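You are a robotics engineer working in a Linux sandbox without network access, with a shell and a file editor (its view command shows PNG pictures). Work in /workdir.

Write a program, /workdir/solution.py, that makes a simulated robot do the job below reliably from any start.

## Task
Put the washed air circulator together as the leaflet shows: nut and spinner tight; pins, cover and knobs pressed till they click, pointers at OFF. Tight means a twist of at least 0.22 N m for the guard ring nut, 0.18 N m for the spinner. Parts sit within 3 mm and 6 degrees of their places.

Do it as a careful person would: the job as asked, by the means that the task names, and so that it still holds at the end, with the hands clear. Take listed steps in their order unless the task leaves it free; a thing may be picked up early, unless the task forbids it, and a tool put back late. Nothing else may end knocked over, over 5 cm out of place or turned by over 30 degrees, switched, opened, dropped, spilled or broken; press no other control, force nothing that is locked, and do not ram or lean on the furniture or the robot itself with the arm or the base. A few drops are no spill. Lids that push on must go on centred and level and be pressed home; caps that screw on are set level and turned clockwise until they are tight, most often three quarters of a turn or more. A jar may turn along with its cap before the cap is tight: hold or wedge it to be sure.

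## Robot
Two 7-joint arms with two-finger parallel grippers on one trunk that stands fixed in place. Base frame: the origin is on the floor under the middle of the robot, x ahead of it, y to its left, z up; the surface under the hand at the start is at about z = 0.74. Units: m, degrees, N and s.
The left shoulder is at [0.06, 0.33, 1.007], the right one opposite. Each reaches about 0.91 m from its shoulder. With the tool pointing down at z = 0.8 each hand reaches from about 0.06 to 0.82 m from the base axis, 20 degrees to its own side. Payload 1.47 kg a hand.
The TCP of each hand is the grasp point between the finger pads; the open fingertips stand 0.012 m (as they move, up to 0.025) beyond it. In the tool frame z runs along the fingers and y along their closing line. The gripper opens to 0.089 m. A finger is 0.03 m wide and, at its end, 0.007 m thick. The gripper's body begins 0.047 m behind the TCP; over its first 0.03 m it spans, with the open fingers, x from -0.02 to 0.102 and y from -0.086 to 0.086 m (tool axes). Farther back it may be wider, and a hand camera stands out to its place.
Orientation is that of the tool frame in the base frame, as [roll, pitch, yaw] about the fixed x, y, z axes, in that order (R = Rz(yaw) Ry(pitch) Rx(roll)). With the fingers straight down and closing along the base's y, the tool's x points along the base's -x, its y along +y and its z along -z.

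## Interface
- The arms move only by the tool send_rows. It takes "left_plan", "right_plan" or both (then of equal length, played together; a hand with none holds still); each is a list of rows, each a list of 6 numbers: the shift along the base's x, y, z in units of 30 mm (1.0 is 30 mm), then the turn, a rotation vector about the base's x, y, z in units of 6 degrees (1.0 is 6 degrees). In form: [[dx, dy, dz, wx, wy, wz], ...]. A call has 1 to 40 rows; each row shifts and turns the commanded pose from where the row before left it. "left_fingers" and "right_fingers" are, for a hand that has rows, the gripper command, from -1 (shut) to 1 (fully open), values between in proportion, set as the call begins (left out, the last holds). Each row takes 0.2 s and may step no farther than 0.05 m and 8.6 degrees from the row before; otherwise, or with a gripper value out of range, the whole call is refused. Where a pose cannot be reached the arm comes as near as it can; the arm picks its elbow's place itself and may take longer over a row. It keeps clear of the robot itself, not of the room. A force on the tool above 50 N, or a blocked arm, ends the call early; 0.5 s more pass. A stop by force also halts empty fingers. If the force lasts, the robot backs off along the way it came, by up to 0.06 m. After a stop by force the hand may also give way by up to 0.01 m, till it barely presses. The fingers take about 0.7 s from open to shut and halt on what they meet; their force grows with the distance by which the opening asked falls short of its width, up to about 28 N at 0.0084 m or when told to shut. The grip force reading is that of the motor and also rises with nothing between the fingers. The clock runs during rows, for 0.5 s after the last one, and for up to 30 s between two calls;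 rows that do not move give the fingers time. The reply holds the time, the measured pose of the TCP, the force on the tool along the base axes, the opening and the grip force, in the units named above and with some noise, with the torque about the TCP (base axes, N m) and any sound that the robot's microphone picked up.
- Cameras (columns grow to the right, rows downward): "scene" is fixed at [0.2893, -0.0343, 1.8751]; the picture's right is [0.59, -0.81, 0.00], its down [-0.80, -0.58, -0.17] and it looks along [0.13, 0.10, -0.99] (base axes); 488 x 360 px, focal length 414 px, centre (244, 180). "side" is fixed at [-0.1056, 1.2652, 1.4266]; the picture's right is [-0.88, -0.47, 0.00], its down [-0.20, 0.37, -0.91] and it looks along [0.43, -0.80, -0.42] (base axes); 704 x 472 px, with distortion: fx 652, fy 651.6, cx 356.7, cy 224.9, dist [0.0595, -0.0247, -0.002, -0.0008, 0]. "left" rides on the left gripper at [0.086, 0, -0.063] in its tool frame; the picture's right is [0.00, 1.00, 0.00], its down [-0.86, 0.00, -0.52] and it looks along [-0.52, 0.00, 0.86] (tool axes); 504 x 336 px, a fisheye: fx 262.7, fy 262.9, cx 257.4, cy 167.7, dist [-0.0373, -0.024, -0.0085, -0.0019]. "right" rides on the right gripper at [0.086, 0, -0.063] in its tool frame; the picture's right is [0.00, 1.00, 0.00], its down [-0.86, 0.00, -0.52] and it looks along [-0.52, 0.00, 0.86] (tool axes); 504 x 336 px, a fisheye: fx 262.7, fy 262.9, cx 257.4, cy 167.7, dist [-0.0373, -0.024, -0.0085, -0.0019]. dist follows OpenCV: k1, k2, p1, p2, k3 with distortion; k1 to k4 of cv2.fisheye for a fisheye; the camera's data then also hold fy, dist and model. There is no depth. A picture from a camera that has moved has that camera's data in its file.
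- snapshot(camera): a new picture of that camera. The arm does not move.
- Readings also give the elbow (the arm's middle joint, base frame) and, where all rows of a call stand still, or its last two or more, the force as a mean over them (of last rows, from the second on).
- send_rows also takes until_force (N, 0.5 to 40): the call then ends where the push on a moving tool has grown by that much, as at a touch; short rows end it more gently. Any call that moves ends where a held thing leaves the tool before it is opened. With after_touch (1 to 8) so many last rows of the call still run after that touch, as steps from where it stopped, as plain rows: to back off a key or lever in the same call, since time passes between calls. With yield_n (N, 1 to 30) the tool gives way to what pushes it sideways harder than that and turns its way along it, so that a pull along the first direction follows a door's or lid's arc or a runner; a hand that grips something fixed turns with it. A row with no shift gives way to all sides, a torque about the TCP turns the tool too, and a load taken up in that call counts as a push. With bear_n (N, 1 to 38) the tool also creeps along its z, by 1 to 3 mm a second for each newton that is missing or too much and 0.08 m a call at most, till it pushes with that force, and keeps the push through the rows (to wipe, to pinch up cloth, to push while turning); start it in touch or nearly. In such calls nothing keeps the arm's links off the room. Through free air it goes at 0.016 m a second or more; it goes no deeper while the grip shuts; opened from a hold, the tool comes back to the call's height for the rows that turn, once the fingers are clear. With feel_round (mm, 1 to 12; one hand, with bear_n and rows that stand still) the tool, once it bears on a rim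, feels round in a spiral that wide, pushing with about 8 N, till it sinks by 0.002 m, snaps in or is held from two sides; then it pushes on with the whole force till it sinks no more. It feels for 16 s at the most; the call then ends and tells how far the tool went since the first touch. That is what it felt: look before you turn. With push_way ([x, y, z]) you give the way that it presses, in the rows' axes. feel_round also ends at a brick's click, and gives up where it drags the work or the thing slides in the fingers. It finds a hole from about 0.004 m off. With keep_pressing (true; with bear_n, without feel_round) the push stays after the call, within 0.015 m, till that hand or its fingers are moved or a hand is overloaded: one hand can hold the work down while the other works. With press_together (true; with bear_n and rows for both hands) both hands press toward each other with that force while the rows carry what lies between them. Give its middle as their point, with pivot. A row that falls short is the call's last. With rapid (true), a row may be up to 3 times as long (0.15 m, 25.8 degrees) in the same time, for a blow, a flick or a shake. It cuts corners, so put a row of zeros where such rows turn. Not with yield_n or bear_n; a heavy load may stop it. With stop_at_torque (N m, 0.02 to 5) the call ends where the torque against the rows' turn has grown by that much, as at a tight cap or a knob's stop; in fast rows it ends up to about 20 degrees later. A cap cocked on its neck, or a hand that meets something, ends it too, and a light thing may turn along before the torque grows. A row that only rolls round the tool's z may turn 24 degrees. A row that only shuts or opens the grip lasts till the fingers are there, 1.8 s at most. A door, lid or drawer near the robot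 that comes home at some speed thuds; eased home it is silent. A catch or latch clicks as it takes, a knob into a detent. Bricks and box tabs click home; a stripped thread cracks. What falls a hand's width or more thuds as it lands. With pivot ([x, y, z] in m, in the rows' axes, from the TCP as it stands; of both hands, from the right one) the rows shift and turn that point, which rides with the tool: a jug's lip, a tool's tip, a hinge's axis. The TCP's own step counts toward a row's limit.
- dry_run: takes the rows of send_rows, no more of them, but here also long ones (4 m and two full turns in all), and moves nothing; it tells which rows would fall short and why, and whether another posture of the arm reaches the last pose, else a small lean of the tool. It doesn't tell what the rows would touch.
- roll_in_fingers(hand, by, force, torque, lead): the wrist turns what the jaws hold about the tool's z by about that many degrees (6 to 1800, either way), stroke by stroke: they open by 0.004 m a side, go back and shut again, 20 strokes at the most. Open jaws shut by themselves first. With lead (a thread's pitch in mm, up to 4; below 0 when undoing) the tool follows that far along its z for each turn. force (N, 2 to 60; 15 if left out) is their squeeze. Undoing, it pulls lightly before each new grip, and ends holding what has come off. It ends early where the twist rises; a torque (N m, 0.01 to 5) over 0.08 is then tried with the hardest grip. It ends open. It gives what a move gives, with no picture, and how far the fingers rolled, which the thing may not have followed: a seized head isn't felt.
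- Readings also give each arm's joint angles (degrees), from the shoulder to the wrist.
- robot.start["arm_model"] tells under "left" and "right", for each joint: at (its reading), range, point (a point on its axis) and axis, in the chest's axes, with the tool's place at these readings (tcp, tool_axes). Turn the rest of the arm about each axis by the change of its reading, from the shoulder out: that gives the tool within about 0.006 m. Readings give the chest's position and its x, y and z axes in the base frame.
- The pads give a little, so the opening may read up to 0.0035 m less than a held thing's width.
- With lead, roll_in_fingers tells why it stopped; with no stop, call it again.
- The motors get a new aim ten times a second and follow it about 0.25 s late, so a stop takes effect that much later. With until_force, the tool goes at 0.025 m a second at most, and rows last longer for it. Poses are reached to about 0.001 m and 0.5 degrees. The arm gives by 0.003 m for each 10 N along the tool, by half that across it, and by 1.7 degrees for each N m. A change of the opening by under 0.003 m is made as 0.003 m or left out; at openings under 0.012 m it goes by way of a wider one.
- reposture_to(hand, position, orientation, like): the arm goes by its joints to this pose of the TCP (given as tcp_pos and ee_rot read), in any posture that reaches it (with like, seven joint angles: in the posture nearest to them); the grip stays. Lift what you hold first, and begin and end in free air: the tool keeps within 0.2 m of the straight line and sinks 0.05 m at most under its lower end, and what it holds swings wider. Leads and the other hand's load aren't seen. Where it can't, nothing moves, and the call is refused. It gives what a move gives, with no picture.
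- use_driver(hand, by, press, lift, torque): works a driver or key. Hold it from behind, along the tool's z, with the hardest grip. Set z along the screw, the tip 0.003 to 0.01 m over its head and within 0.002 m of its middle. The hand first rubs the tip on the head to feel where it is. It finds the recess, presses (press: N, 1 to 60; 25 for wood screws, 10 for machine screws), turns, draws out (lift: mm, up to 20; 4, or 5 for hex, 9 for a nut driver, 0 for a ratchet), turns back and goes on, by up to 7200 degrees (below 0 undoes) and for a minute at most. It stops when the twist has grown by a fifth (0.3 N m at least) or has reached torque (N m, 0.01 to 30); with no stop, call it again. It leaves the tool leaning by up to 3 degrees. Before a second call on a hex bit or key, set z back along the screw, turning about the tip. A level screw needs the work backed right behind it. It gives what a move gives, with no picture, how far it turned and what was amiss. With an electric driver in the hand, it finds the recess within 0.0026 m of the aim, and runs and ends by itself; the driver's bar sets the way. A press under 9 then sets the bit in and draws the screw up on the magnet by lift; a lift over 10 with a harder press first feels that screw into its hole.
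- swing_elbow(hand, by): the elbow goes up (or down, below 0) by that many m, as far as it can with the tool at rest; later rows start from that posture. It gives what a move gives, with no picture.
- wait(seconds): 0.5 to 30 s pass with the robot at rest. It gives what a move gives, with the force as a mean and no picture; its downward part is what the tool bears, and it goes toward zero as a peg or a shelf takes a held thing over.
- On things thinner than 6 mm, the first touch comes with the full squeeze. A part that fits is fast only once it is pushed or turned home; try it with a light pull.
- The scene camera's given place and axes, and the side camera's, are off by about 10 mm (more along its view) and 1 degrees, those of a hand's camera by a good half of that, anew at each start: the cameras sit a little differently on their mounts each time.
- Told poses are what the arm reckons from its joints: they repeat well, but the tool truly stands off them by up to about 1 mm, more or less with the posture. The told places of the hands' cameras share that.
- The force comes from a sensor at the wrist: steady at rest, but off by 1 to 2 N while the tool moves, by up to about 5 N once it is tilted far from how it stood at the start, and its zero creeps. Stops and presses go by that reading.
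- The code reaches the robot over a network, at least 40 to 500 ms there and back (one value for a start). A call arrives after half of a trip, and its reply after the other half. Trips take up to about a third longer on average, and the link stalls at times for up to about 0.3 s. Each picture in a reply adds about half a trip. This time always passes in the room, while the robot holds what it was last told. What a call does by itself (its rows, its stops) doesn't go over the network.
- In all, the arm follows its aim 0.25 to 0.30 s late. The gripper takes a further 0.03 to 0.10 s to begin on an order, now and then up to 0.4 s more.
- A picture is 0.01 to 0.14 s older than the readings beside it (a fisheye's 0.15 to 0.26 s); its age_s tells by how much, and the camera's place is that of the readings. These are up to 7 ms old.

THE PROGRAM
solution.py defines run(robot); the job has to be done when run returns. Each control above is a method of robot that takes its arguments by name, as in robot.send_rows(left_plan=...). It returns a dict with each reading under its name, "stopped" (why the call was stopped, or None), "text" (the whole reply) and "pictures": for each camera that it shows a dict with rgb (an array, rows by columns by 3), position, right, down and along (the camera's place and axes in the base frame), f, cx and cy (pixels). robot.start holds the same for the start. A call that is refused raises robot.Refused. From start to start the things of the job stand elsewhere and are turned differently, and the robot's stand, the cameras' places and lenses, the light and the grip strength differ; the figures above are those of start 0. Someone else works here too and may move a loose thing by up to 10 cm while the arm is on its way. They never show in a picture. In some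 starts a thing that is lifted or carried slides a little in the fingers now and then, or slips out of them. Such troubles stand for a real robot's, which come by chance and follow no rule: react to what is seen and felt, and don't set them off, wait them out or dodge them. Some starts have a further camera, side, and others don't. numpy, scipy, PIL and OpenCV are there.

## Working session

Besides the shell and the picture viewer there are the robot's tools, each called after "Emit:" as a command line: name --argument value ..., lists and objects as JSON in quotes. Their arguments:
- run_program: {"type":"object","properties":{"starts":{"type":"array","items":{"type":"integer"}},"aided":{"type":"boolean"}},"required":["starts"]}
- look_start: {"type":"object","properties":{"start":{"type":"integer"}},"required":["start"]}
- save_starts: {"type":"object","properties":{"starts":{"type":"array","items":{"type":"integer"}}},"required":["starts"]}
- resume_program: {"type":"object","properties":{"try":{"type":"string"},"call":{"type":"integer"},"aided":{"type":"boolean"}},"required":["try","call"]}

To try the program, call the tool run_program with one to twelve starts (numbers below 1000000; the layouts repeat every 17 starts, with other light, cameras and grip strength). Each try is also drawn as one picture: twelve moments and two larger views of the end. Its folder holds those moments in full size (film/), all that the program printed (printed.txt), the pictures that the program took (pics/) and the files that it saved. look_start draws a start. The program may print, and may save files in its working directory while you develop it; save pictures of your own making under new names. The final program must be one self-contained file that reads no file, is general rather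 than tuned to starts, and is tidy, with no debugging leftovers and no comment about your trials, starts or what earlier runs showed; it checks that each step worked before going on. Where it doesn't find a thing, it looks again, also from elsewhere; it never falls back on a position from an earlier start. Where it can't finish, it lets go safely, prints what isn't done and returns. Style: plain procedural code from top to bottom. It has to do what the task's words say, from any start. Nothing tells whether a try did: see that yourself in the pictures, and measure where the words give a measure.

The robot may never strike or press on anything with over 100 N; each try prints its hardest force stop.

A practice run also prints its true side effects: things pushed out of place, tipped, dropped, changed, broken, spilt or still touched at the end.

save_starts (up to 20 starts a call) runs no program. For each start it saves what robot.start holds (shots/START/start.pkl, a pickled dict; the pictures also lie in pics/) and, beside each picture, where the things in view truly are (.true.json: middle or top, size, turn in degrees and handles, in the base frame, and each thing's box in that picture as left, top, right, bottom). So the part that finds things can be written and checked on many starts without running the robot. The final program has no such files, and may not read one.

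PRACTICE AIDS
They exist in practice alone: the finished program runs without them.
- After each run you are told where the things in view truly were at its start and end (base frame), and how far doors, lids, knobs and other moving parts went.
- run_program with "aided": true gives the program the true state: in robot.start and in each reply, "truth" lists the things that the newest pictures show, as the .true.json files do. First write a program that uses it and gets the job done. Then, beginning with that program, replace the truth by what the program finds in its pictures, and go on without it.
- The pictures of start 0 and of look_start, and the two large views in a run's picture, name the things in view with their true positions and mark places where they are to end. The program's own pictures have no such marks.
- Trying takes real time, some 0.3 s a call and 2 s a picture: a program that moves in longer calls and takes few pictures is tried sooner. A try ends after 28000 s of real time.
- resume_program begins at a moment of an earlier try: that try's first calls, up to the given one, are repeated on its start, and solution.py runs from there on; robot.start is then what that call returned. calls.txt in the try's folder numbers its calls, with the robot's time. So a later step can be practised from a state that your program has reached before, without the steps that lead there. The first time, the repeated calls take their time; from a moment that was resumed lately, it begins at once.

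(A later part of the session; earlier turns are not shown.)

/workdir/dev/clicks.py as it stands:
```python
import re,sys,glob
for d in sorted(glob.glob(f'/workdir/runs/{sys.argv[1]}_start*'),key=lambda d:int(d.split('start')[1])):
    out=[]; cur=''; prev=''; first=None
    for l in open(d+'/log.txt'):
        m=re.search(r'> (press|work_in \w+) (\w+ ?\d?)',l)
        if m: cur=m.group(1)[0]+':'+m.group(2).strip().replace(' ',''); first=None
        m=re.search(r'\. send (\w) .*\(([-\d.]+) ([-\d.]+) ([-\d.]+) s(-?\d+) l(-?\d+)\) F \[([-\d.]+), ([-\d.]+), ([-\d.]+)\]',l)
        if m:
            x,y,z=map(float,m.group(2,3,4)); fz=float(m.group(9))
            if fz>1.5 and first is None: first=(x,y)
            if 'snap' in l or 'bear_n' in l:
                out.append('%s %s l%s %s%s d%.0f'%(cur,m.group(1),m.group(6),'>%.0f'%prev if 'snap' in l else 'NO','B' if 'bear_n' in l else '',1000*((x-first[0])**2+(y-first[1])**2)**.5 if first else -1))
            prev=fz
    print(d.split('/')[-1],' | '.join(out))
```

Emit:
run_program --starts '[18,19,22,23,27,28,29,30,32,17,21,24]' --aided true

```text
start 18: the program ran to its end; ended at 1757 s after 1232 calls; force stops 0; side effects: none; picture: runs/029_start18/film.png
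truly, at the start (base frame, m): fan body middle [0.595, 0.09, 0.82], turned -90.0 degrees; rear guard middle [0.612, 0.436, 0.764], turned -90.0 degrees; fan impeller middle [0.505, 0.29, 0.757], turned -90.0 degrees; front guard middle [0.633, -0.253, 0.771], turned -90.0 degrees; guard ring nut middle [0.695, -0.08, 0.751], turned -90.0 degrees; spinner middle [0.607, -0.1, 0.753], turned 174.0 degrees; centre cover middle [0.538, -0.058, 0.753], turned -173.0 degrees; locking pin middle [0.47, -0.215, 0.76], turned -90.0 degrees; locking pin middle [0.451, -0.287, 0.751], turned -30.0 degrees; locking pin middle [0.501, -0.327, 0.751], turned -71.0 degrees; control knob middle [0.438, 0.007, 0.748], turned -78.0 degrees; control knob middle [0.477, -0.145, 0.752], turned -90.0 degrees; guard tray middle [0.59, -0.195, 0.75], turned -90.0 degrees
truly, at the end (base frame, m): fan body middle [0.595, 0.091, 0.82], turned -91.0 degrees; rear guard middle [0.624, 0.089, 0.86], turned -91.0 degrees; fan impeller middle [0.619, 0.093, 0.877], turned 14.0 degrees; front guard middle [0.61, 0.09, 0.903], turned -91.0 degrees; guard ring nut middle [0.62, 0.09, 0.85], turned -112.0 degrees; spinner middle [0.62, 0.09, 0.899], turned -177.0 degrees; centre cover middle [0.619, 0.09, 0.932], turned -172.0 degrees; locking pin middle [0.522, 0.091, 0.886], turned -121.0 degrees; locking pin middle [0.67, 0.173, 0.885], turned 110.0 degrees; locking pin middle [0.667, 0.004, 0.885], turned 19.0 degrees; control knob middle [0.514, 0.048, 0.775], turned -91.0 degrees; control knob middle [0.516, 0.137, 0.775], turned -92.0 degrees; blade tray middle [0.575, 0.374, 0.746], turned -90.0 degrees
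truly, parts that move: socket bar switch turns from -6 (shut) to 6 (open) degrees: -6 at the start, -6 to -6 on the way, -6 at the end
Setback: the fingers met something beside the pin
Setback: the fingers met something beside the pin
Setback: the fingers met something beside the pin
Setback: the fingers met something beside the pin
The air circulator is put together.

start 19: the program ran to its end; ended at 1887 s after 1137 calls; force stops 1, the hardest at 50 N; side effects: none; picture: runs/029_start19/film.png
truly, at the start (base frame, m): fan body middle [0.595, 0.09, 0.82], turned -90.0 degrees; rear guard middle [0.627, 0.437, 0.764], turned -90.0 degrees; fan impeller middle [0.519, 0.291, 0.757], turned -90.0 degrees; front guard middle [0.633, -0.253, 0.771], turned -90.0 degrees; guard ring nut middle [0.695, -0.08, 0.751], turned -90.0 degrees; spinner middle [0.437, 0.033, 0.749], turned -177.0 degrees; centre cover middle [0.548, -0.08, 0.753], turned -90.0 degrees; locking pin middle [0.456, -0.199, 0.751], turned 177.0 degrees; locking pin middle [0.478, -0.288, 0.751], turned -33.0 degrees; locking pin middle [0.511, -0.32, 0.751], turned -107.0 degrees; control knob middle [0.477, -0.058, 0.752], turned 134.0 degrees; control knob middle [0.462, -0.149, 0.752], turned 11.0 degrees; guard tray middle [0.59, -0.195, 0.75], turned -90.0 degrees
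truly, at the end (base frame, m): fan body middle [0.594, 0.093, 0.82], turned -93.0 degrees; rear guard middle [0.623, 0.092, 0.86], turned -93.0 degrees; fan impeller middle [0.618, 0.095, 0.877], turned 13.0 degrees; front guard middle [0.61, 0.093, 0.903], turned -93.0 degrees; spinner middle [0.619, 0.092, 0.899], turned -131.0 degrees; centre cover middle [0.619, 0.092, 0.932], turned 176.0 degrees; locking pin middle [0.673, 0.174, 0.885], turned 136.0 degrees; locking pin middle [0.663, 0.004, 0.885], turned -19.0 degrees; locking pin middle [0.521, 0.097, 0.887], turned -73.0 degrees; control knob middle [0.516, 0.142, 0.775], turned -93.0 degrees; control knob middle [0.512, 0.052, 0.775], turned -92.0 degrees; blade tray middle [0.59, 0.375, 0.746], turned -90.0 degrees
truly, parts that move: socket bar switch turns from -6 (shut) to 6 (open) degrees: -6 at the start, -6 to -6 on the way, -6 at the end
The air circulator is put together.

start 22: the program ran to its end; ended at 1994 s after 1132 calls; force stops 0; side effects: none; picture: runs/029_start22/film.png
truly, at the start (base frame, m): fan body middle [0.645, 0.14, 0.82], turned -90.0 degrees; rear guard middle [0.677, 0.487, 0.764], turned -90.0 degrees; fan impeller middle [0.569, 0.341, 0.757], turned -90.0 degrees; front guard middle [0.683, -0.203, 0.771], turned -90.0 degrees; guard ring nut middle [0.745, -0.03, 0.751], turned -90.0 degrees; spinner middle [0.67, -0.03, 0.753], turned -90.0 degrees; centre cover middle [0.586, -0.007, 0.753], turned -89.0 degrees; locking pin middle [0.558, -0.159, 0.751], turned 116.0 degrees; locking pin middle [0.523, -0.238, 0.751], turned 130.0 degrees; locking pin middle [0.554, -0.293, 0.751], turned 15.0 degrees; control knob middle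 [0.527, -0.03, 0.752], turned -90.0 degrees; control knob middle [0.548, -0.115, 0.752], turned 25.0 degrees; guard tray middle [0.64, -0.145, 0.75], turned -90.0 degrees
truly, at the end (base frame, m): fan body middle [0.644, 0.141, 0.82], turned -89.0 degrees; rear guard middle [0.674, 0.142, 0.86], turned -88.0 degrees; fan impeller middle [0.672, 0.142, 0.877], turned -89.0 degrees; front guard middle [0.66, 0.142, 0.903], turned -88.0 degrees; guard ring nut middle [0.669, 0.142, 0.85], turned -92.0 degrees; spinner middle [0.669, 0.142, 0.899], turned -109.0 degrees; centre cover middle [0.669, 0.142, 0.932], turned -12.0 degrees; locking pin middle [0.572, 0.138, 0.886], turned 43.0 degrees; locking pin middle [0.716, 0.228, 0.885], turned 133.0 degrees; locking pin middle [0.721, 0.058, 0.885], turned 39.0 degrees; control knob middle [0.563, 0.185, 0.775], turned -92.0 degrees; control knob middle [0.565, 0.095, 0.775], turned -92.0 degrees; blade tray middle [0.64, 0.425, 0.746], turned -90.0 degrees
truly, parts that move: socket bar switch turns from -6 (shut) to 6 (open) degrees: -6 at the start, -6 to -6 on the way, -6 at the end
The air circulator is put together.

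start 23: the program ran to its end; ended at 1941 s after 1224 calls; force stops 0; side effects: none; picture: runs/029_start23/film.png
truly, at the start (base frame, m): fan body middle [0.635, 0.153, 0.82], turned -91.0 degrees; rear guard middle [0.677, 0.487, 0.764], turned -90.0 degrees; fan impeller middle [0.569, 0.341, 0.757], turned -90.0 degrees; front guard middle [0.669, -0.19, 0.771], turned -91.0 degrees; guard ring nut middle [0.733, -0.018, 0.751], turned -91.0 degrees; spinner middle [0.674, -0.005, 0.753], turned -18.0 degrees; centre cover middle [0.59, -0.039, 0.753], turned 37.0 degrees; locking pin middle [0.539, -0.133, 0.751], turned 144.0 degrees; locking pin middle [0.547, -0.202, 0.751], turned 105.0 degrees; locking pin middle [0.531, -0.331, 0.747], turned -6.0 degrees; control knob middle [0.514, 0.0, 0.752], turned -108.0 degrees; control knob middle [0.514, -0.081, 0.752], turned -91.0 degrees; guard tray middle [0.627, -0.132, 0.75], turned -91.0 degrees
truly, at the end (base frame, m): fan body middle [0.635, 0.152, 0.82], turned -91.0 degrees; rear guard middle [0.664, 0.152, 0.86], turned -91.0 degrees; fan impeller middle [0.662, 0.151, 0.877], turned -121.0 degrees; front guard middle [0.651, 0.153, 0.903], turned -91.0 degrees; guard ring nut middle [0.66, 0.152, 0.85], turned -80.0 degrees; spinner middle [0.66, 0.152, 0.899], turned 22.0 degrees; centre cover middle [0.66, 0.152, 0.932], turned 34.0 degrees; locking pin middle [0.711, 0.236, 0.885], turned 98.0 degrees; locking pin middle [0.707, 0.066, 0.886], turned 15.0 degrees; locking pin middle [0.562, 0.154, 0.885], turned 10.0 degrees; control knob middle [0.554, 0.109, 0.775], turned -91.0 degrees; control knob middle [0.556, 0.199, 0.775], turned -91.0 degrees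; blade tray middle [0.64, 0.425, 0.746], turned -90.0 degrees
truly, parts that move: socket bar switch turns from -6 (shut) to 6 (open) degrees: -6 at the start, -6 to -6 on the way, -6 at the end
The air circulator is put together.

start 27: the program ran to its end; ended at 1871 s after 1161 calls; force stops 0; side effects: none; picture: runs/029_start27/film.png
truly, at the start (base frame, m): fan body middle [0.545, 0.14, 0.82], turned -90.0 degrees; rear guard middle [0.577, 0.487, 0.764], turned -90.0 degrees; fan impeller middle [0.469, 0.341, 0.757], turned -90.0 degrees; front guard middle [0.583, -0.203, 0.771], turned -90.0 degrees; guard ring nut middle [0.645, -0.03, 0.751], turned -90.0 degrees; spinner middle [0.586, -0.073, 0.753], turned -111.0 degrees; centre cover middle [0.518, -0.054, 0.753], turned 60.0 degrees; locking pin middle [0.437, -0.173, 0.751], turned -125.0 degrees; locking pin middle [0.451, -0.206, 0.751], turned -22.0 degrees; locking pin middle [0.387, -0.328, 0.747], turned -3.0 degrees; control knob middle [0.427, -0.03, 0.752], turned -90.0 degrees; control knob middle [0.439, -0.116, 0.752], turned -148.0 degrees; guard tray middle [0.54, -0.145, 0.75], turned -90.0 degrees; blade tray middle [0.54, 0.425, 0.746], turned -90.0 degrees; fan leaflet middle [0.805, -0.01, 0.873], turned -90.0 degrees
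truly, at the end (base frame, m): fan body middle [0.545, 0.14, 0.82], turned -91.0 degrees; rear guard middle [0.574, 0.14, 0.86], turned -91.0 degrees; fan impeller middle [0.571, 0.137, 0.877], turned -151.0 degrees; front guard middle [0.56, 0.14, 0.903], turned -91.0 degrees; guard ring nut middle [0.569, 0.14, 0.85], turned -78.0 degrees; spinner middle [0.569, 0.14, 0.899], turned -13.0 degrees; centre cover middle [0.569, 0.14, 0.932], turned 162.0 degrees; locking pin middle [0.62, 0.224, 0.886], turned 51.0 degrees; locking pin middle [0.472, 0.141, 0.885], turned 124.0 degrees; locking pin middle [0.618, 0.054, 0.886], turned -25.0 degrees; control knob middle [0.465, 0.186, 0.775], turned -92.0 degrees; control knob middle [0.464, 0.096, 0.775], turned -88.0 degrees; blade tray middle [0.54, 0.425, 0.746], turned -90.0 degrees; guard tray middle [0.54, -0.145, 0.75], turned -90.0 degrees
truly, parts that move: socket bar switch turns from -6 (shut) to 6 (open) degrees: -6 at the start, -6 to -6 on the way, -6 at the end
The air circulator is put together.

start 28: the program ran to its end; ended at 1914 s after 1119 calls; force stops 1, the hardest at 50 N; side effects: none; picture: runs/029_start28/film.png
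truly, at the start (base frame, m): fan body middle [0.645, 0.09, 0.82], turned -90.0 degrees; rear guard middle [0.677, 0.437, 0.764], turned -90.0 degrees; fan impeller middle [0.569, 0.291, 0.757], turned -90.0 degrees; front guard middle [0.683, -0.253, 0.771], turned -90.0 degrees; guard ring nut middle [0.745, -0.08, 0.751], turned -90.0 degrees; spinner middle [0.67, -0.08, 0.753], turned -90.0 degrees; centre cover middle [0.6, -0.102, 0.753], turned -3.0 degrees; locking pin middle [0.551, -0.195, 0.751], turned -159.0 degrees; locking pin middle [0.555, -0.29, 0.751], turned 100.0 degrees; locking pin middle [0.508, -0.326, 0.751], turned -152.0 degrees; control knob middle [0.527, -0.08, 0.752], turned -90.0 degrees; control knob middle [0.533, -0.154, 0.752], turned -36.0 degrees; blade tray middle [0.64, 0.375, 0.746], turned -90.0 degrees
truly, at the end (base frame, m): fan body middle [0.645, 0.09, 0.82], turned -90.0 degrees; rear guard middle [0.674, 0.09, 0.86], turned -90.0 degrees; fan impeller middle [0.673, 0.089, 0.877], turned -105.0 degrees; front guard middle [0.661, 0.091, 0.903], turned -90.0 degrees; spinner middle [0.67, 0.09, 0.899], turned -79.0 degrees; centre cover middle [0.67, 0.091, 0.932], turned 27.0 degrees; locking pin middle [0.72, 0.006, 0.886], turned -3.0 degrees; locking pin middle [0.572, 0.089, 0.886], turned 100.0 degrees; locking pin middle [0.718, 0.176, 0.886], turned 77.0 degrees; control knob middle [0.564, 0.134, 0.775], turned -88.0 degrees; control knob middle [0.565, 0.044, 0.775], turned -90.0 degrees; blade tray middle [0.64, 0.375, 0.746], turned -90.0 degrees
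truly, parts that move: socket bar switch turns from -6 (shut) to 6 (open) degrees: -6 at the start, -6 to -6 on the way, -6 at the end
Setback: the right hand was stopped: stopped in row 2 (right hand): the force on the tool passed its limit at 50 N (the readings are from after the stop); the commanded pose is now the measured one
The air circulator is put together.

start 29: the program ran to its end; ended at 1648 s after 1170 calls; force stops 0; side effects: none; picture: runs/029_start29/film.png
truly, at the start (base frame, m): fan body middle [0.645, 0.09, 0.82], turned -90.0 degrees; rear guard middle [0.677, 0.437, 0.764], turned -90.0 degrees; fan impeller middle [0.569, 0.291, 0.757], turned -90.0 degrees; front guard middle [0.683, -0.253, 0.771], turned -90.0 degrees; guard ring nut middle [0.745, -0.08, 0.751], turned -90.0 degrees; spinner middle [0.67, -0.08, 0.753], turned -90.0 degrees; centre cover middle [0.598, -0.08, 0.753], turned -90.0 degrees; locking pin middle [0.52, -0.215, 0.76], turned -90.0 degrees; locking pin middle [0.5, -0.255, 0.751], turned 77.0 degrees; locking pin middle [0.516, -0.374, 0.747], turned 165.0 degrees; control knob middle [0.527, -0.08, 0.752], turned -90.0 degrees; control knob middle [0.527, -0.145, 0.752], turned -90.0 degrees; guard tray middle [0.64, -0.195, 0.75], turned -90.0 degrees
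truly, at the end (base frame, m): fan body middle [0.644, 0.091, 0.82], turned -92.0 degrees; rear guard middle [0.672, 0.09, 0.86], turned -92.0 degrees; fan impeller middle [0.672, 0.09, 0.877], turned -107.0 degrees; front guard middle [0.659, 0.091, 0.903], turned -92.0 degrees; guard ring nut middle [0.669, 0.09, 0.85], turned -85.0 degrees; spinner middle [0.669, 0.09, 0.899], turned -82.0 degrees; centre cover middle [0.668, 0.09, 0.932], turned -76.0 degrees; locking pin middle [0.57, 0.094, 0.885], turned -48.0 degrees; locking pin middle [0.72, 0.173, 0.885], turned 111.0 degrees; locking pin middle [0.714, 0.004, 0.886], turned 17.0 degrees; control knob middle [0.566, 0.14, 0.775], turned -91.0 degrees; control knob middle [0.562, 0.05, 0.775], turned -94.0 degrees; blade tray middle [0.64, 0.375, 0.746], turned -90.0 degrees
truly, parts that move: socket bar switch turns from -6 (shut) to 6 (open) degrees: -6 at the start, -6 to -6 on the way, -6 at the end
Setback: the nut is not where it was
Setback: the front guard is not where it was
The air circulator is put together.

start 30: the program ran to its end; ended at 1558 s after 1067 calls; force stops 0; side effects: none; picture: runs/029_start30/film.png
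truly, at the start (base frame, m): fan body middle [0.645, 0.14, 0.82], turned -90.0 degrees; rear guard middle [0.677, 0.487, 0.764], turned -90.0 degrees; fan impeller middle [0.569, 0.341, 0.757], turned -90.0 degrees; front guard middle [0.683, -0.203, 0.771], turned -90.0 degrees; guard ring nut middle [0.745, -0.03, 0.751], turned -90.0 degrees; spinner middle [0.491, 0.101, 0.749], turned 114.0 degrees; centre cover middle [0.598, -0.03, 0.753], turned -90.0 degrees; locking pin middle [0.52, -0.165, 0.76], turned -90.0 degrees; locking pin middle [0.545, -0.205, 0.751], turned -174.0 degrees; locking pin middle [0.548, -0.269, 0.751], turned 165.0 degrees; control knob middle [0.546, -0.055, 0.752], turned -4.0 degrees; control knob middle [0.527, -0.095, 0.752], turned -90.0 degrees; guard tray middle [0.64, -0.145, 0.75], turned -90.0 degrees; blade tray middle [0.64, 0.425, 0.746], turned -90.0 degrees
truly, at the end (base frame, m): fan body middle [0.644, 0.14, 0.82], turned -90.0 degrees; rear guard middle [0.674, 0.14, 0.86], turned -90.0 degrees; fan impeller middle [0.672, 0.14, 0.877], turned -91.0 degrees; front guard middle [0.661, 0.14, 0.903], turned -90.0 degrees; guard ring nut middle [0.669, 0.14, 0.85], turned -79.0 degrees; spinner middle [0.669, 0.14, 0.899], turned 106.0 degrees; centre cover middle [0.67, 0.14, 0.932], turned -78.0 degrees; locking pin middle [0.572, 0.14, 0.886], turned -46.0 degrees; locking pin middle [0.719, 0.224, 0.886], turned 136.0 degrees; locking pin middle [0.718, 0.055, 0.886], turned 43.0 degrees; control knob middle [0.564, 0.096, 0.775], turned -90.0 degrees; control knob middle [0.565, 0.186, 0.775], turned -89.0 degrees; blade tray middle [0.64, 0.425, 0.746], turned -90.0 degrees
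truly, parts that move: socket bar switch turns from -6 (shut) to 6 (open) degrees: -6 at the start, -6 to -6 on the way, -6 at the end
The air circulator is put together.

start 32: the program ran to its end; ended at 1819 s after 1192 calls; force stops 0; side effects: none; picture: runs/029_start32/film.png
truly, at the start (base frame, m): fan body middle [0.645, 0.09, 0.82], turned -90.0 degrees; rear guard middle [0.677, 0.437, 0.764], turned -90.0 degrees; fan impeller middle [0.569, 0.291, 0.757], turned -90.0 degrees; front guard middle [0.683, -0.253, 0.771], turned -90.0 degrees; guard ring nut middle [0.745, -0.08, 0.751], turned -90.0 degrees; spinner middle [0.682, -0.103, 0.753], turned -122.0 degrees; centre cover middle [0.598, -0.08, 0.753], turned -90.0 degrees; locking pin middle [0.52, -0.215, 0.76], turned -90.0 degrees; locking pin middle [0.491, -0.266, 0.754], turned -3.0 degrees; locking pin middle [0.501, -0.31, 0.751], turned 76.0 degrees; control knob middle [0.546, -0.086, 0.752], turned 6.0 degrees; control knob middle [0.55, -0.144, 0.752], turned 149.0 degrees; blade tray middle [0.64, 0.375, 0.746], turned -90.0 degrees; guard tray middle [0.64, -0.195, 0.75], turned -90.0 degrees
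truly, at the end (base frame, m): fan body middle [0.646, 0.091, 0.82], turned -90.0 degrees; rear guard middle [0.674, 0.091, 0.86], turned -90.0 degrees; fan impeller middle [0.674, 0.09, 0.877], turned -104.0 degrees; front guard middle [0.66, 0.091, 0.903], turned -90.0 degrees; guard ring nut middle [0.671, 0.091, 0.85], turned -93.0 degrees; spinner middle [0.671, 0.091, 0.899], turned -124.0 degrees; centre cover middle [0.669, 0.091, 0.932], turned -74.0 degrees; locking pin middle [0.572, 0.09, 0.887], turned -47.0 degrees; locking pin middle [0.719, 0.006, 0.885], turned -12.0 degrees; locking pin middle [0.718, 0.176, 0.886], turned 79.0 degrees; control knob middle [0.566, 0.045, 0.775], turned -91.0 degrees; control knob middle [0.565, 0.135, 0.775], turned -90.0 degrees; blade tray middle [0.64, 0.375, 0.746], turned -90.0 degrees
truly, parts that move: socket bar switch turns from -6 (shut) to 6 (open) degrees: -6 at the start, -6 to -6 on the way, -6 at the end
Setback: the right arm was stopped on its way: out of reach
The air circulator is put together.

start 17: the program ran to its end; ended at 1969 s after 1223 calls; force stops 1, the hardest at 50 N; side effects: none; picture: runs/029_start17/film.png
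truly, at the start (base frame, m): fan body middle [0.445, 0.14, 0.82], turned -90.0 degrees; rear guard middle [0.477, 0.487, 0.764], turned -90.0 degrees; fan impeller middle [0.369, 0.341, 0.757], turned -90.0 degrees; front guard middle [0.483, -0.203, 0.771], turned -90.0 degrees; guard ring nut middle [0.545, -0.03, 0.751], turned -90.0 degrees; spinner middle [0.463, -0.045, 0.753], turned -95.0 degrees; centre cover middle [0.398, -0.03, 0.753], turned -90.0 degrees; locking pin middle [0.293, -0.158, 0.753], turned 59.0 degrees; locking pin middle [0.322, -0.234, 0.751], turned -13.0 degrees; locking pin middle [0.342, -0.276, 0.751], turned -55.0 degrees; control knob middle [0.346, 0.0, 0.752], turned -90.0 degrees; control knob middle [0.312, -0.109, 0.752], turned -136.0 degrees; guard tray middle [0.44, -0.145, 0.75], turned -90.0 degrees; fan leaflet middle [0.705, -0.01, 0.873], turned -90.0 degrees
truly, at the end (base frame, m): fan body middle [0.444, 0.141, 0.82], turned -93.0 degrees; rear guard middle [0.473, 0.141, 0.86], turned -92.0 degrees; fan impeller middle [0.472, 0.14, 0.877], turned -93.0 degrees; front guard middle [0.459, 0.141, 0.903], turned -92.0 degrees; spinner middle [0.469, 0.14, 0.899], turned -118.0 degrees; centre cover middle [0.468, 0.141, 0.932], turned 63.0 degrees; locking pin middle [0.521, 0.224, 0.886], turned -94.0 degrees; locking pin middle [0.514, 0.054, 0.885], turned 162.0 degrees; locking pin middle [0.371, 0.144, 0.886], turned -15.0 degrees; control knob middle [0.362, 0.1, 0.775], turned -93.0 degrees; control knob middle [0.366, 0.19, 0.775], turned -94.0 degrees; blade tray middle [0.44, 0.425, 0.746], turned -90.0 degrees; guard tray middle [0.438, -0.152, 0.75], turned -91.0 degrees
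truly, parts that move: socket bar switch turns from -6 (shut) to 6 (open) degrees: -6 at the start, -6 to -6 on the way, -6 at the end
Setback: the right hand was stopped: stopped in row 2 (right hand): the force on the tool passed its limit at 50 N (the readings are from after the stop); the commanded pose is now the measured one
The air circulator is put together.

start 21: the program ran to its end; ended at 1904 s after 1214 calls; force stops 0; side effects: none; picture: runs/029_start21/film.png
truly, at the start (base frame, m): fan body middle [0.595, 0.09, 0.82], turned -90.0 degrees; rear guard middle [0.627, 0.437, 0.764], turned -90.0 degrees; fan impeller middle [0.519, 0.291, 0.757], turned -90.0 degrees; front guard middle [0.633, -0.253, 0.771], turned -90.0 degrees; guard ring nut middle [0.695, -0.08, 0.751], turned -90.0 degrees; spinner middle [0.536, -0.113, 0.753], turned -105.0 degrees; centre cover middle [0.54, -0.047, 0.754], turned -122.0 degrees; locking pin middle [0.504, -0.191, 0.751], turned -34.0 degrees; locking pin middle [0.498, -0.245, 0.751], turned -47.0 degrees; locking pin middle [0.526, -0.366, 0.752], turned -103.0 degrees; control knob middle [0.455, -0.05, 0.752], turned 57.0 degrees; control knob middle [0.453, -0.132, 0.752], turned -99.0 degrees; guard tray middle [0.59, -0.195, 0.75], turned -90.0 degrees; blade tray middle [0.59, 0.375, 0.746], turned -90.0 degrees
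truly, at the end (base frame, m): fan body middle [0.595, 0.091, 0.82], turned -95.0 degrees; rear guard middle [0.624, 0.088, 0.86], turned -95.0 degrees; fan impeller middle [0.619, 0.092, 0.877], turned 10.0 degrees; front guard middle [0.611, 0.09, 0.903], turned -95.0 degrees; spinner middle [0.62, 0.089, 0.899], turned -116.0 degrees; centre cover middle [0.62, 0.089, 0.932], turned -43.0 degrees; locking pin middle [0.662, 0.0, 0.885], turned 33.0 degrees; locking pin middle [0.523, 0.097, 0.886], turned -24.0 degrees; locking pin middle [0.676, 0.169, 0.885], turned 73.0 degrees; control knob middle [0.519, 0.143, 0.775], turned -96.0 degrees; control knob middle [0.511, 0.053, 0.775], turned -95.0 degrees; blade tray middle [0.59, 0.375, 0.746], turned -90.0 degrees
truly, parts that move: socket bar switch turns from -6 (shut) to 6 (open) degrees: -6 at the start, -6 to -6 on the way, -6 at the end
Setback: the left hand met something
The air circulator is put together.

start 24: the program ran to its end; ended at 2015 s after 1253 calls; force stops 0; side effects: none; picture: runs/029_start24/film.png
truly, at the start (base frame, m): fan body middle [0.588, 0.091, 0.82], turned -90.0 degrees; rear guard middle [0.627, 0.437, 0.764], turned -90.0 degrees; fan impeller middle [0.519, 0.291, 0.757], turned -90.0 degrees; front guard middle [0.624, -0.252, 0.771], turned -90.0 degrees; guard ring nut middle [0.687, -0.079, 0.751], turned -90.0 degrees; spinner middle [0.612, -0.079, 0.753], turned -90.0 degrees; centre cover middle [0.523, -0.098, 0.753], turned -103.0 degrees; locking pin middle [0.442, -0.223, 0.751], turned 81.0 degrees; locking pin middle [0.444, -0.268, 0.751], turned 106.0 degrees; locking pin middle [0.49, -0.294, 0.751], turned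 9.0 degrees; control knob middle [0.459, -0.061, 0.752], turned -163.0 degrees; control knob middle [0.469, -0.143, 0.752], turned -90.0 degrees; guard tray middle [0.581, -0.193, 0.75], turned -90.0 degrees
truly, at the end (base frame, m): fan body middle [0.588, 0.093, 0.82], turned -89.0 degrees; rear guard middle [0.617, 0.094, 0.86], turned -89.0 degrees; fan impeller middle [0.616, 0.093, 0.877], turned -99.0 degrees; front guard middle [0.604, 0.094, 0.903], turned -89.0 degrees; guard ring nut middle [0.613, 0.093, 0.85], turned -92.0 degrees; spinner middle [0.613, 0.093, 0.899], turned -62.0 degrees; centre cover middle [0.613, 0.094, 0.932], turned -103.0 degrees; locking pin middle [0.663, 0.01, 0.886], turned 39.0 degrees; locking pin middle [0.661, 0.179, 0.885], turned -71.0 degrees; locking pin middle [0.515, 0.093, 0.886], turned 86.0 degrees; control knob middle [0.507, 0.137, 0.775], turned -90.0 degrees; control knob middle [0.508, 0.047, 0.775], turned -90.0 degrees; blade tray middle [0.59, 0.375, 0.746], turned -90.0 degrees
truly, parts that move: socket bar switch turns from -6 (shut) to 6 (open) degrees: -6 at the start, -6 to -6 on the way, -6 at the end
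Setback: the right arm was stopped on its way: stopped (right hand): the held thing left the tool; the commanded pose is now the measured one
The air circulator is put together.
```

```bash
cd /workdir; for s in 19 28 17; do f=runs/029_start$s/log.txt; L=$(grep -n "passed its limit" $f | head -1 | cut -d: -f1); echo "== $s"; head -$L $f | grep "> " | tail -4 | cut -c1-100; sed -n "$((L-9)),$((L+3))p" $f | sed 's/stopped in row . (.* hand): the force on the tool passed its limit at 50 N (the readings are from after the stop); the commanded pose is now the mea/STOP/' | cut -c1-330; done; cd dev; python clicks.py 029 | cut -c1-220
```

```text
== 19
1710.1 #1015     > regard left
1720.7 #1024   > work_in left pin 3
1737.9 #1038    > let_go left
1742.4 #1041   > press pin 3
1761.3 #1054    . send l 2  (0.6624 0.1796 0.9301 s-30 l0) F [0.1, -0.5, -0.3] Tz -0.01 o 0.0 q3 2 q7 -16 q5 -1 q6 68 ey 0.284  
1762.5 #1055    . send l 2  (0.6628 0.1795 0.9281 s-30 l0) F [0.2, -0.4, -0.1] Tz -0.01 o 0.0 q3 2 q7 -16 q5 -1 q6 68 ey 0.284  
1763.7 #1056    . send l 2  (0.6625 0.1801 0.9271 s-30 l0) F [-0.3, -1.1, 1.8] Tz -0.02 o 0.0 q3 2 q7 -16 q5 -1 q6 68 ey 0.285  
1765.0 #1057    . send l 2  (0.6626 0.1801 0.9270 s-30 l0) F [-1.2, -0.8, 4.7] Tz -0.02 o 0.0 q3 2 q7 -16 q5 -1 q6 68 ey 0.285  
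1766.2 #1058    . send l 2  (0.6628 0.1799 0.9269 s-30 l1) F [-1.4, -0.1, 8.2] Tz -0.02 o 0.0 q3 2 q7 -16 q5 -1 q6 67 ey 0.285  
1767.4 #1059    . send l 2  (0.6628 0.1799 0.9268 s-30 l1) F [-1.9, -0.8, 10.5] Tz -0.02 o 0.0 q3 2 q7 -16 q5 -1 q6 67 ey 0.285  
1768.6 #1060    . send l 2  (0.6620 0.1800 0.9266 s-30 l1) F [-0.1, -0.8, 13.4] Tz -0.02 o 0.0 q3 2 q7 -16 q5 -1 q6 66 ey 0.286  
1769.8 #1061    . send l 2  (0.6627 0.1800 0.9266 s-30 l1) F [-2.8, 0.3, 17.8] Tz -0.02 o 0.0 q3 2 q7 -16 q5 -1 q6 66 ey 0.285  
1771.0 #1062    . send l 2  (0.6620 0.1801 0.9264 s-30 l2) F [-1.8, 0.1, 20.0] Tz -0.02 o 0.0 q3 2 q7 -16 q5 -1 q6 65 ey 0.286  
1772.4 #1063    . send l 2  (0.6619 0.1803 0.9230 s-30 l2) F [-0.5, -0.5, 0.7] Tz -0.02 o 0.0 q3 2 q7 -16 q5 -1 q6 65 ey 0.286 STOP {'heard': 'snap'}
1774.0 #1064    . send l 4  (0.6623 0.1789 0.9500 s-30 l0) F [0.5, -0.4, -0.4] Tz -0.01 o 0.0 q3 2 q7 -15 q5 -1 q6 71 ey 0.285  
1774.0 #1064  > fit_cover cover
1774.0 #1064   > find cover
== 28
1527.3 #868   > stand_up pin 3
1527.3 #868    > lay_out pin 3
1527.3 #868     > any_grip right pin 3
1539.0 #871     > grasp right pin 3 0.014 0.0015 0.002
1559.8 #886     . send r 5  (0.5075 -0.3396 0.8101 s-62 l0) F [1.3, -0.2, -0.9] Tz 0.0 o 0.0133 q3 -1 q7 60 q5 0 q6 36 ey -0.331  
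1561.0 #887     . send r 2  (0.5076 -0.3397 0.8246 s-62 l0) F [1.2, 0.0, -1.1] Tz 0.0 o 0.0133 q3 -1 q7 60 q5 0 q6 39 ey -0.331  
1562.7 #888     . repo r 0  (0.6110 -0.2740 0.8243 s-83 l0) F [1.2, 0.0, -1.0] Tz 0.0 o 0.0133 q3 -2 q7 88 q5 1 q6 47 ey -0.309  
1563.9 #889     . send r 2  (0.6097 -0.2741 0.8051 s-83 l0) F [1.2, 0.0, -0.9] Tz 0.0 o 0.0133 q3 -2 q7 88 q5 1 q6 44 ey -0.308  
1565.7 #890     . send r 4 {'until_force': 6} (0.6107 -0.2739 0.7915 s-83 l0) F [1.15, -0.03, -0.85] Tz 0.0 o 0.0133 q3 -2 q7 88 q5 1 q6 43 ey -0.307  
1567.0 #891     . send r 2  (0.6110 -0.2739 0.7896 s-83 l0) F [1.0, -0.3, -0.7] Tz 0.01 o 0.0133 q3 -2 q7 88 q5 1 q6 43 ey -0.307  
1568.2 #892     . send r 2  (0.6107 -0.2738 0.7876 s-83 l0) F [1.0, 0.0, -0.7] Tz 0.01 o 0.0133 q3 -2 q7 88 q5 1 q6 42 ey -0.307  
1569.5 #893     . send r 2  (0.6107 -0.2739 0.7855 s-83 l0) F [1.2, -0.2, -0.8] Tz 0.0 o 0.0133 q3 -2 q7 88 q5 1 q6 42 ey -0.307  
1570.7 #894     . send r 2  (0.6098 -0.2751 0.7833 s-83 l0) F [1.2, 0.0, -0.7] Tz 0.01 o 0.0133 q3 -2 q7 88 q5 1 q6 42 ey -0.307  
1571.8 #895     . send r 2  (0.6103 -0.2751 0.7834 s-83 l0) F [1.0, -0.1, -1.1] Tz 0.0 o 0.0 q3 -2 q7 88 q5 1 q6 42 ey -0.307 stopped in row 2 (right hand): the force on the tool passed its limit at 50 N (the readings are from after the stop); the commanded pose is now the me 
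1571.8 #895     ! lay_out Setback('the right hand was stopped: STOPsured one')
1571.8 #895    ! stand_up Setback('the right hand was stopped: STOPsured one')
1571.8 #895   ! fit_pin Setback('the right hand was stopped: STOPsured one')
== 17
1107.5 #639   > stand_up pin 1
1107.5 #639    > lay_out pin 1
1107.5 #639     > any_grip right pin 1
1119.3 #642     > grasp right pin 1 0.014 0.0015 0.002
1139.1 #657     . send r 5  (0.3629 -0.2752 0.8069 s32 l-12) F [1.5, 0.1, 0.4] Tz -0.02 o 0.0136 q3 0 q7 -15 q5 -6 q6 46 ey -0.324  
1140.3 #658     . send r 2  (0.3630 -0.2749 0.8213 s32 l-13) F [1.2, 0.2, 0.1] Tz -0.01 o 0.0136 q3 0 q7 -16 q5 -6 q6 49 ey -0.327  
1143.0 #659     . repo r 0  (0.5231 -0.0943 0.8213 s-61 l-13) F [1.1, 0.4, 0.3] Tz 0.03 o 0.0136 q3 1 q7 72 q5 17 q6 46 ey -0.271  
1144.2 #660     . send r 2  (0.5226 -0.0948 0.8019 s-61 l-13) F [1.5, 0.7, 0.6] Tz 0.05 o 0.0136 q3 1 q7 71 q5 17 q6 44 ey -0.268  
1146.0 #661     . send r 4 {'until_force': 6} (0.5231 -0.0947 0.7880 s-61 l-13) F [1.39, 0.32, 0.36] Tz 0.03 o 0.0136 q3 2 q7 71 q5 18 q6 42 ey -0.265  
1147.2 #662     . send r 2  (0.5232 -0.0947 0.7857 s-61 l-13) F [1.0, 0.3, 0.3] Tz 0.03 o 0.0136 q3 1 q7 71 q5 18 q6 42 ey -0.264  
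1148.3 #663     . send r 2  (0.5233 -0.0948 0.7840 s-61 l-13) F [0.7, 0.8, 0.3] Tz 0.03 o 0.0136 q3 2 q7 71 q5 18 q6 42 ey -0.264  
1149.5 #664     . send r 2  (0.5233 -0.0947 0.7817 s-61 l-13) F [1.1, 0.6, 0.5] Tz 0.04 o 0.0136 q3 2 q7 71 q5 18 q6 42 ey -0.264  
1150.7 #665     . send r 2  (0.5225 -0.0951 0.7800 s-61 l-13) F [1.0, 0.8, 0.3] Tz 0.04 o 0.0136 q3 2 q7 70 q5 18 q6 42 ey -0.264  
1151.8 #666     . send r 2  (0.5260 -0.0937 0.7814 s-61 l-13) F [1.5, 0.5, -0.5] Tz 0.04 o 0.0 q3 2 q7 70 q5 18 q6 41 ey -0.264 stopped in row 2 (right hand): the force on the tool passed its limit at 50 N (the readings are from after the stop); the commanded pose is now the me 
1151.8 #666     ! lay_out Setback('the right hand was stopped: STOPsured one')
1151.8 #666    ! stand_up Setback('the right hand was stopped: STOPsured one')
1151.8 #666   ! fit_pin Setback('the right hand was stopped: STOPsured one')
029_start17 p:knob1 r l0 >28 d1 | p:knob2 l l1 >25 d1 | w:pin1 r l1 >16 d0 | p:pin2 r l0 >26 d1 | w:pin3 r l25 >18 d1 | p:cover l l2 >22 d1
029_start18 p:knob1 l l1 >28 d1 | p:knob2 r l1 >30 d1 | w:pin1 r l1 >15 d1 | w:pin2 l l18 >19 d1 | p:pin3 l l2 >22 d2 | p:cover l l1 >16 d1
029_start19 p:knob1 l l1 >28 d0 | p:knob2 r l1 >24 d1 | w:pin1 r l1 >13 d1 | w:pin2 l l16 >15 d1 | p:pin3 l l2 >20 d1 | p:cover l l2 >18 d1
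029_start21 p:knob1 l l0 >15 d0 | p:knob2 l l-0 >26 d1 | w:pin1 r l1 >13 d1 | p:pin2 l l17 >23 d1 | p:pin3 l l2 >21 d1 | p:cover l l1 >10 d0
029_start22 p:knob1 l l0 >22 d0 | p:knob2 l l1 >29 d1 | w:pin1 l l2 >18 d1 | w:pin2 l l25 >18 d1 | w:pin3 l l16 >18 d0 | p:cover l l2 >23 d1
029_start23 p:knob1 l l1 >18 d1 | p:knob2 l l1 >18 d1 | p:pin1 l l1 >25 d1 | w:pin2 l l18 >15 d1 | p:pin3 l l2 >21 d1 | p:cover l l0 >10 d0
029_start24 p:knob1 l l0 >22 d0 | p:knob2 l l0 >21 d0 | w:pin1 r l2 >20 d3 | w:pin2 l l17 >17 d1 | p:pin3 l l2 >22 d1 | p:cover l l1 >18 d1
029_start27 p:knob1 l l-0 >16 d1 | p:knob2 l l0 >24 d1 | p:pin1 l l1 >20 d1 | w:pin2 l l1 >20 d1 | w:pin3 l l-1 >10 d1 | p:cover l l1 >12 d1
029_start28 p:knob1 l l0 >21 d0 | p:knob2 l l0 >16 d1 | w:pin1 r l2 >18 d1 | w:pin2 l l25 >17 d2 | p:pin3 l l18 >24 d1 | p:cover l l1 >15 d1
029_start29 p:knob1 l l1 >20 d1 | p:knob2 l l1 >29 d1 | p:pin1 l l1 >19 d0 | w:pin2 l l25 >13 d0 | p:pin3 l l17 >21 d1 | p:cover l l1 >11 d1
029_start30 p:knob1 l l0 >30B d0 | p:knob2 l l1 >25 d1 | w:pin1 l l2 >19 d2 | w:pin2 l l26 >16 d1 | w:pin3 l l17 >13 d1 | p:cover l l1 >14 d1
029_start32 p:knob1 l l1 >25 d0 | p:knob2 r l1 >19 d0 | w:pin1 r l1 >10 d1 | p:pin2 l l26 >20 d0 | w:pin3 l l16 >18 d1 | p:cover l l1 >13 d0
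```

```bash
cd /workdir && grep -h -o "'hardest[^}]*}" runs/0*/log.txt | sort | uniq -c | head; for s in 28 17; do f=runs/029_start$s/log.txt; L=$(grep -n "passed its limit" $f | head -1 | cut -d: -f1); echo "== $s"; sed -n "$((L-38)),$((L-9))p" $f | cut -c1-170; sed -n "$L"p $f | cut -c250-; tail -n +$L $f | grep -m3 "  pin [123] err" | cut -c1-150; done
```

```text
      1 'hardest press of base, trunk or arm so far': '36 N', 'stopped (right hand)': 'the arm was blocked (forearm on something outside); the commanded pose is now the measured one'}
    188 'hardest press of base, trunk or arm so far': '41 N'}
== 28
1523.4 #864    . send r 2  (0.5022 -0.3324 0.8336 s-55 l0) F [1.2, -0.1, -0.9] Tz 0.0 o 0.0887 q3 -6 q7 54 q5 1 q6 40 ey -0.327  
1526.1 #866    . repo r 0  (0.4718 -0.3310 0.8283 s-0 l22) F [1.2, -0.1, -0.9] Tz 0.0 o 0.0887 q3 -5 q7 2 q5 -3 q6 4 ey -0.332  
1527.3 #867    . send r 2  (0.4718 -0.3300 0.8282 s-0 l22) F [1.0, -0.2, -1.0] Tz 0.01 o 0.0887 q3 -5 q7 2 q5 -3 q6 4 ey -0.332  
1527.3 #868      pin 3 err [-0.1  1.2  0. ] true [0.508, -0.328, 0.751] yaw -66.0/-152 tilt 91/90
1527.3 #868   > stand_up pin 3
1527.3 #868    choose pin 3 cost 18.47 right (0.4910 -0.3359 0.7729 s28 l52) (0.5402 -0.2189 0.7867 s-15 l-38)
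1527.3 #868    choose pin 3 cost 18.45 right (0.4910 -0.3359 0.7729 s28 l52) (0.5376 -0.2472 0.7867 s30 l-38)
1527.3 #868    choose pin 3 cost 18.44 right (0.4910 -0.3359 0.7729 s28 l52) (0.5399 -0.3088 0.7867 s-15 l-38)
1527.3 #868    > lay_out pin 3
1527.3 #868     > any_grip right pin 3
1527.3 #868       grip (0.5074 -0.3397 0.7797 s-62 l0) (0.014, np.float64(0.018002891406797616)) crowd 0.5159242170073656 strain 0.008115466881256046
1535.5 #869     . send r 1 {'right_fingers': -0.5945294728198736} (0.4716 -0.3301 0.8281 s-0 l22) F [1.17, -0.04, -0.86] Tz 0.0 o 0.018 q3 -5 q7 2 q5 -3 q6 3 ey -0.332  
1537.7 #870     . repo r 0  (0.5069 -0.3400 0.8199 s-62 l-0) F [1.0, -0.1, -0.9] Tz 0.01 o 0.018 q3 -1 q7 60 q5 0 q6 38 ey -0.332  
1539.0 #871     . send r 2  (0.5080 -0.3399 0.8196 s-62 l-0) F [1.2, -0.1, -0.9] Tz 0.01 o 0.018 q3 -1 q7 60 q5 0 q6 38 ey -0.331  
1539.0 #871     > grasp right pin 3 0.014 0.0015 0.002
1541.0 #872      . send r 4 {'until_force': 6} (0.5074 -0.3394 0.8020 s-62 l0) F [1.14, -0.06, -0.93] Tz 0.0 o 0.018 q3 -1 q7 60 q5 0 q6 35 ey -0.331  
1542.2 #873      . send r 2  (0.5075 -0.3396 0.7997 s-62 l0) F [1.3, 0.0, -0.9] Tz 0.0 o 0.018 q3 -1 q7 60 q5 0 q6 35 ey -0.331  
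1543.5 #874      . send r 2  (0.5074 -0.3397 0.7979 s-62 l0) F [1.3, -0.1, -0.8] Tz 0.0 o 0.018 q3 -1 q7 60 q5 0 q6 34 ey -0.331  
1544.7 #875      . send r 2  (0.5075 -0.3396 0.7955 s-62 l0) F [1.3, -0.2, -0.9] Tz 0.0 o 0.018 q3 -1 q7 60 q5 0 q6 34 ey -0.331  
1546.0 #876      . send r 2  (0.5073 -0.3395 0.7938 s-62 l0) F [1.4, -0.1, -0.6] Tz 0.01 o 0.018 q3 -1 q7 60 q5 0 q6 34 ey -0.331  
1547.2 #877      . send r 2  (0.5074 -0.3394 0.7919 s-62 l0) F [1.3, 0.0, -0.8] Tz -0.02 o 0.018 q3 -1 q7 60 q5 0 q6 34 ey -0.331  
1548.5 #878      . send r 2  (0.5074 -0.3396 0.7896 s-62 l0) F [1.5, 0.0, -0.9] Tz 0.0 o 0.018 q3 -1 q7 60 q5 0 q6 33 ey -0.331  
1549.8 #879      . send r 2  (0.5076 -0.3397 0.7877 s-62 l0) F [1.5, 0.1, -0.6] Tz 0.0 o 0.018 q3 -1 q7 60 q5 0 q6 33 ey -0.331  
1551.0 #880      . send r 2  (0.5066 -0.3396 0.7854 s-62 l0) F [1.2, 0.0, -0.7] Tz 0.01 o 0.018 q3 -1 q7 60 q5 0 q6 32 ey -0.331  
1552.3 #881      . send r 2  (0.5078 -0.3397 0.7839 s-62 l0) F [1.2, -0.1, -0.6] Tz 0.0 o 0.018 q3 -1 q7 60 q5 0 q6 32 ey -0.331  
1553.5 #882      . send r 2  (0.5075 -0.3397 0.7817 s-62 l0) F [1.2, 0.1, -0.7] Tz 0.0 o 0.018 q3 -1 q7 60 q5 0 q6 32 ey -0.331  
1554.8 #883      . send r 2  (0.5075 -0.3397 0.7798 s-62 l0) F [1.2, 0.0, -0.7] Tz 0.0 o 0.018 q3 -1 q7 60 q5 0 q6 32 ey -0.331  
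1556.0 #884      . send r 1 {'right_fingers': -1.0} (0.5081 -0.3397 0.7807 s-62 l0) F [1.57, 0.14, 0.43] Tz -0.01 o 0.0133 q3 -1 q7 60 q5 0 q6 32 ey -0.331  
1557.9 #885     . send r 5  (0.5074 -0.3397 0.7843 s-62 l0) F [1.3, -0.04, -1.17] Tz 0.0 o 0.0133 q3 -1 q7 60 q5 0 q6 32 ey -0.331  
1559.8 #886     . send r 5  (0.5075 -0.3396 0.8101 s-62 l0) F [1.3, -0.2, -0.9] Tz 0.0 o 0.0133 q3 -1 q7 60 q5 0 q6 36 ey -0.331  
ommanded pose is now the me 
1600.2 #913      pin 3 err [-1.   1.2  0. ] true [0.614, -0.264, 0.751] yaw -83.0/-170 tilt 91/90
1660.5 #955      pin 3 err [0.  0.9 0.5] true [0.518, -0.215, 0.76] yaw -12.0/-90 tilt 0/0
== 17
1107.5 #638    . send r 2  (0.3609 -0.2835 0.8322 s9 l-6) F [1.0, 0.1, 0.3] Tz 0.0 o 0.0889 q3 -1 q7 -0 q5 -0 q6 45 ey -0.334  
1107.5 #639      pin 1 err [-0.6 -0.9  0. ] true [0.347, -0.277, 0.751] yaw 28.0/-58 tilt 91/90
1107.5 #639      pin 2 err [-0.5 -0.3  0. ] true [0.327, -0.234, 0.751] yaw 70.0/-18 tilt 91/90
1107.5 #639      pin 3 err [-1.6 -2.6 -2. ] true [0.297, -0.16, 0.753] yaw 58.0/-16 tilt 104/90
1107.5 #639   > stand_up pin 1
1107.5 #639    choose pin 1 cost 40.00
1107.5 #639    choose pin 1 cost 40.00
1107.5 #639    choose pin 1 cost 40.00
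1107.5 #639    > lay_out pin 1
1107.5 #639     > any_grip right pin 1
1107.5 #639       grip (0.3633 -0.2749 0.7763 s32 l-12) (0.014, np.float64(0.018003900399099194)) crowd 0.0 strain 0.14643227963435812
1116.8 #640     . send r 1 {'right_fingers': -0.5945067477680361} (0.3611 -0.2839 0.8322 s9 l-6) F [1.12, 0.25, 0.46] Tz 0.0 o 0.0176 q3 -1 q7 0 q5 0 q6 45 ey -0.334  
1118.2 #641     . repo r 0  (0.3637 -0.2750 0.8263 s32 l-12) F [1.5, 0.5, 0.3] Tz -0.01 o 0.0176 q3 0 q7 -16 q5 -6 q6 50 ey -0.327  
1119.3 #642     . send r 2  (0.3628 -0.2743 0.8164 s32 l-13) F [1.2, 0.2, 0.3] Tz -0.02 o 0.0176 q3 0 q7 -15 q5 -6 q6 48 ey -0.325  
1119.3 #642     > grasp right pin 1 0.014 0.0015 0.002
1121.2 #643      . send r 4 {'until_force': 6} (0.3627 -0.2754 0.7987 s32 l-13) F [1.36, 0.09, 0.08] Tz -0.02 o 0.0176 q3 0 q7 -15 q5 -6 q6 44 ey -0.323  
1122.4 #644      . send r 2  (0.3637 -0.2748 0.7968 s32 l-12) F [1.4, 0.0, 0.1] Tz -0.02 o 0.0176 q3 0 q7 -15 q5 -6 q6 44 ey -0.322  
1123.6 #645      . send r 2  (0.3635 -0.2749 0.7948 s32 l-13) F [1.4, -0.1, 0.4] Tz -0.03 o 0.0176 q3 0 q7 -15 q5 -6 q6 44 ey -0.322  
1124.8 #646      . send r 2  (0.3637 -0.2751 0.7926 s32 l-13) F [1.2, 0.4, 0.5] Tz -0.01 o 0.0176 q3 0 q7 -15 q5 -6 q6 43 ey -0.321  
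1126.0 #647      . send r 2  (0.3628 -0.2755 0.7905 s32 l-13) F [1.2, 0.3, 0.6] Tz -0.01 o 0.0176 q3 0 q7 -15 q5 -6 q6 43 ey -0.321  
1127.2 #648      . send r 2  (0.3637 -0.2749 0.7888 s32 l-13) F [1.2, 0.0, 0.7] Tz -0.02 o 0.0176 q3 0 q7 -15 q5 -6 q6 42 ey -0.321  
1128.4 #649      . send r 2  (0.3622 -0.2744 0.7866 s32 l-13) F [1.4, 0.0, 0.4] Tz -0.02 o 0.0176 q3 0 q7 -15 q5 -6 q6 42 ey -0.320  
1129.6 #650      . send r 2  (0.3638 -0.2750 0.7850 s32 l-12) F [1.4, 0.1, 0.3] Tz -0.02 o 0.0176 q3 0 q7 -15 q5 -6 q6 42 ey -0.320  
1130.8 #651      . send r 2  (0.3636 -0.2751 0.7827 s32 l-13) F [1.3, 0.3, 0.5] Tz -0.01 o 0.0176 q3 0 q7 -15 q5 -6 q6 41 ey -0.319  
1132.0 #652      . send r 2  (0.3628 -0.2757 0.7803 s32 l-13) F [0.9, 0.0, 0.5] Tz -0.01 o 0.0176 q3 0 q7 -14 q5 -7 q6 41 ey -0.319  
1133.1 #653      . send r 2  (0.3635 -0.2739 0.7786 s32 l-12) F [1.0, 0.4, 0.4] Tz 0.0 o 0.0176 q3 0 q7 -14 q5 -7 q6 40 ey -0.318  
1134.3 #654      . send r 2  (0.3630 -0.2755 0.7765 s32 l-12) F [1.3, 0.2, 0.4] Tz -0.01 o 0.0176 q3 0 q7 -14 q5 -7 q6 40 ey -0.318  
1135.5 #655      . send r 1 {'right_fingers': -1.0} (0.3635 -0.2751 0.7773 s32 l-12) F [1.59, 0.73, 1.81] Tz 0.01 o 0.0136 q3 0 q7 -14 q5 -7 q6 40 ey -0.318  
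1137.3 #656     . send r 5  (0.3634 -0.2748 0.7815 s32 l-12) F [1.6, 0.44, -0.04] Tz -0.01 o 0.0136 q3 0 q7 -14 q5 -7 q6 41 ey -0.319  
1139.1 #657     . send r 5  (0.3629 -0.2752 0.8069 s32 l-12) F [1.5, 0.1, 0.4] Tz -0.02 o 0.0136 q3 0 q7 -15 q5 -6 q6 46 ey -0.324  
 commanded pose is now the me 
1182.4 #686      pin 1 err [ 0.1 -0.8  0. ] true [0.506, -0.046, 0.751] yaw -58.0/-149 tilt 91/90
1182.4 #686      pin 2 err [-1.5 -2.2 -2. ] true [0.293, -0.161, 0.753] yaw 61.0/-20 tilt 101/90
1182.4 #686      pin 3 err [-0.  -0.5  0. ] true [0.322, -0.234, 0.751] yaw 70.0/-18 tilt 91/90
```

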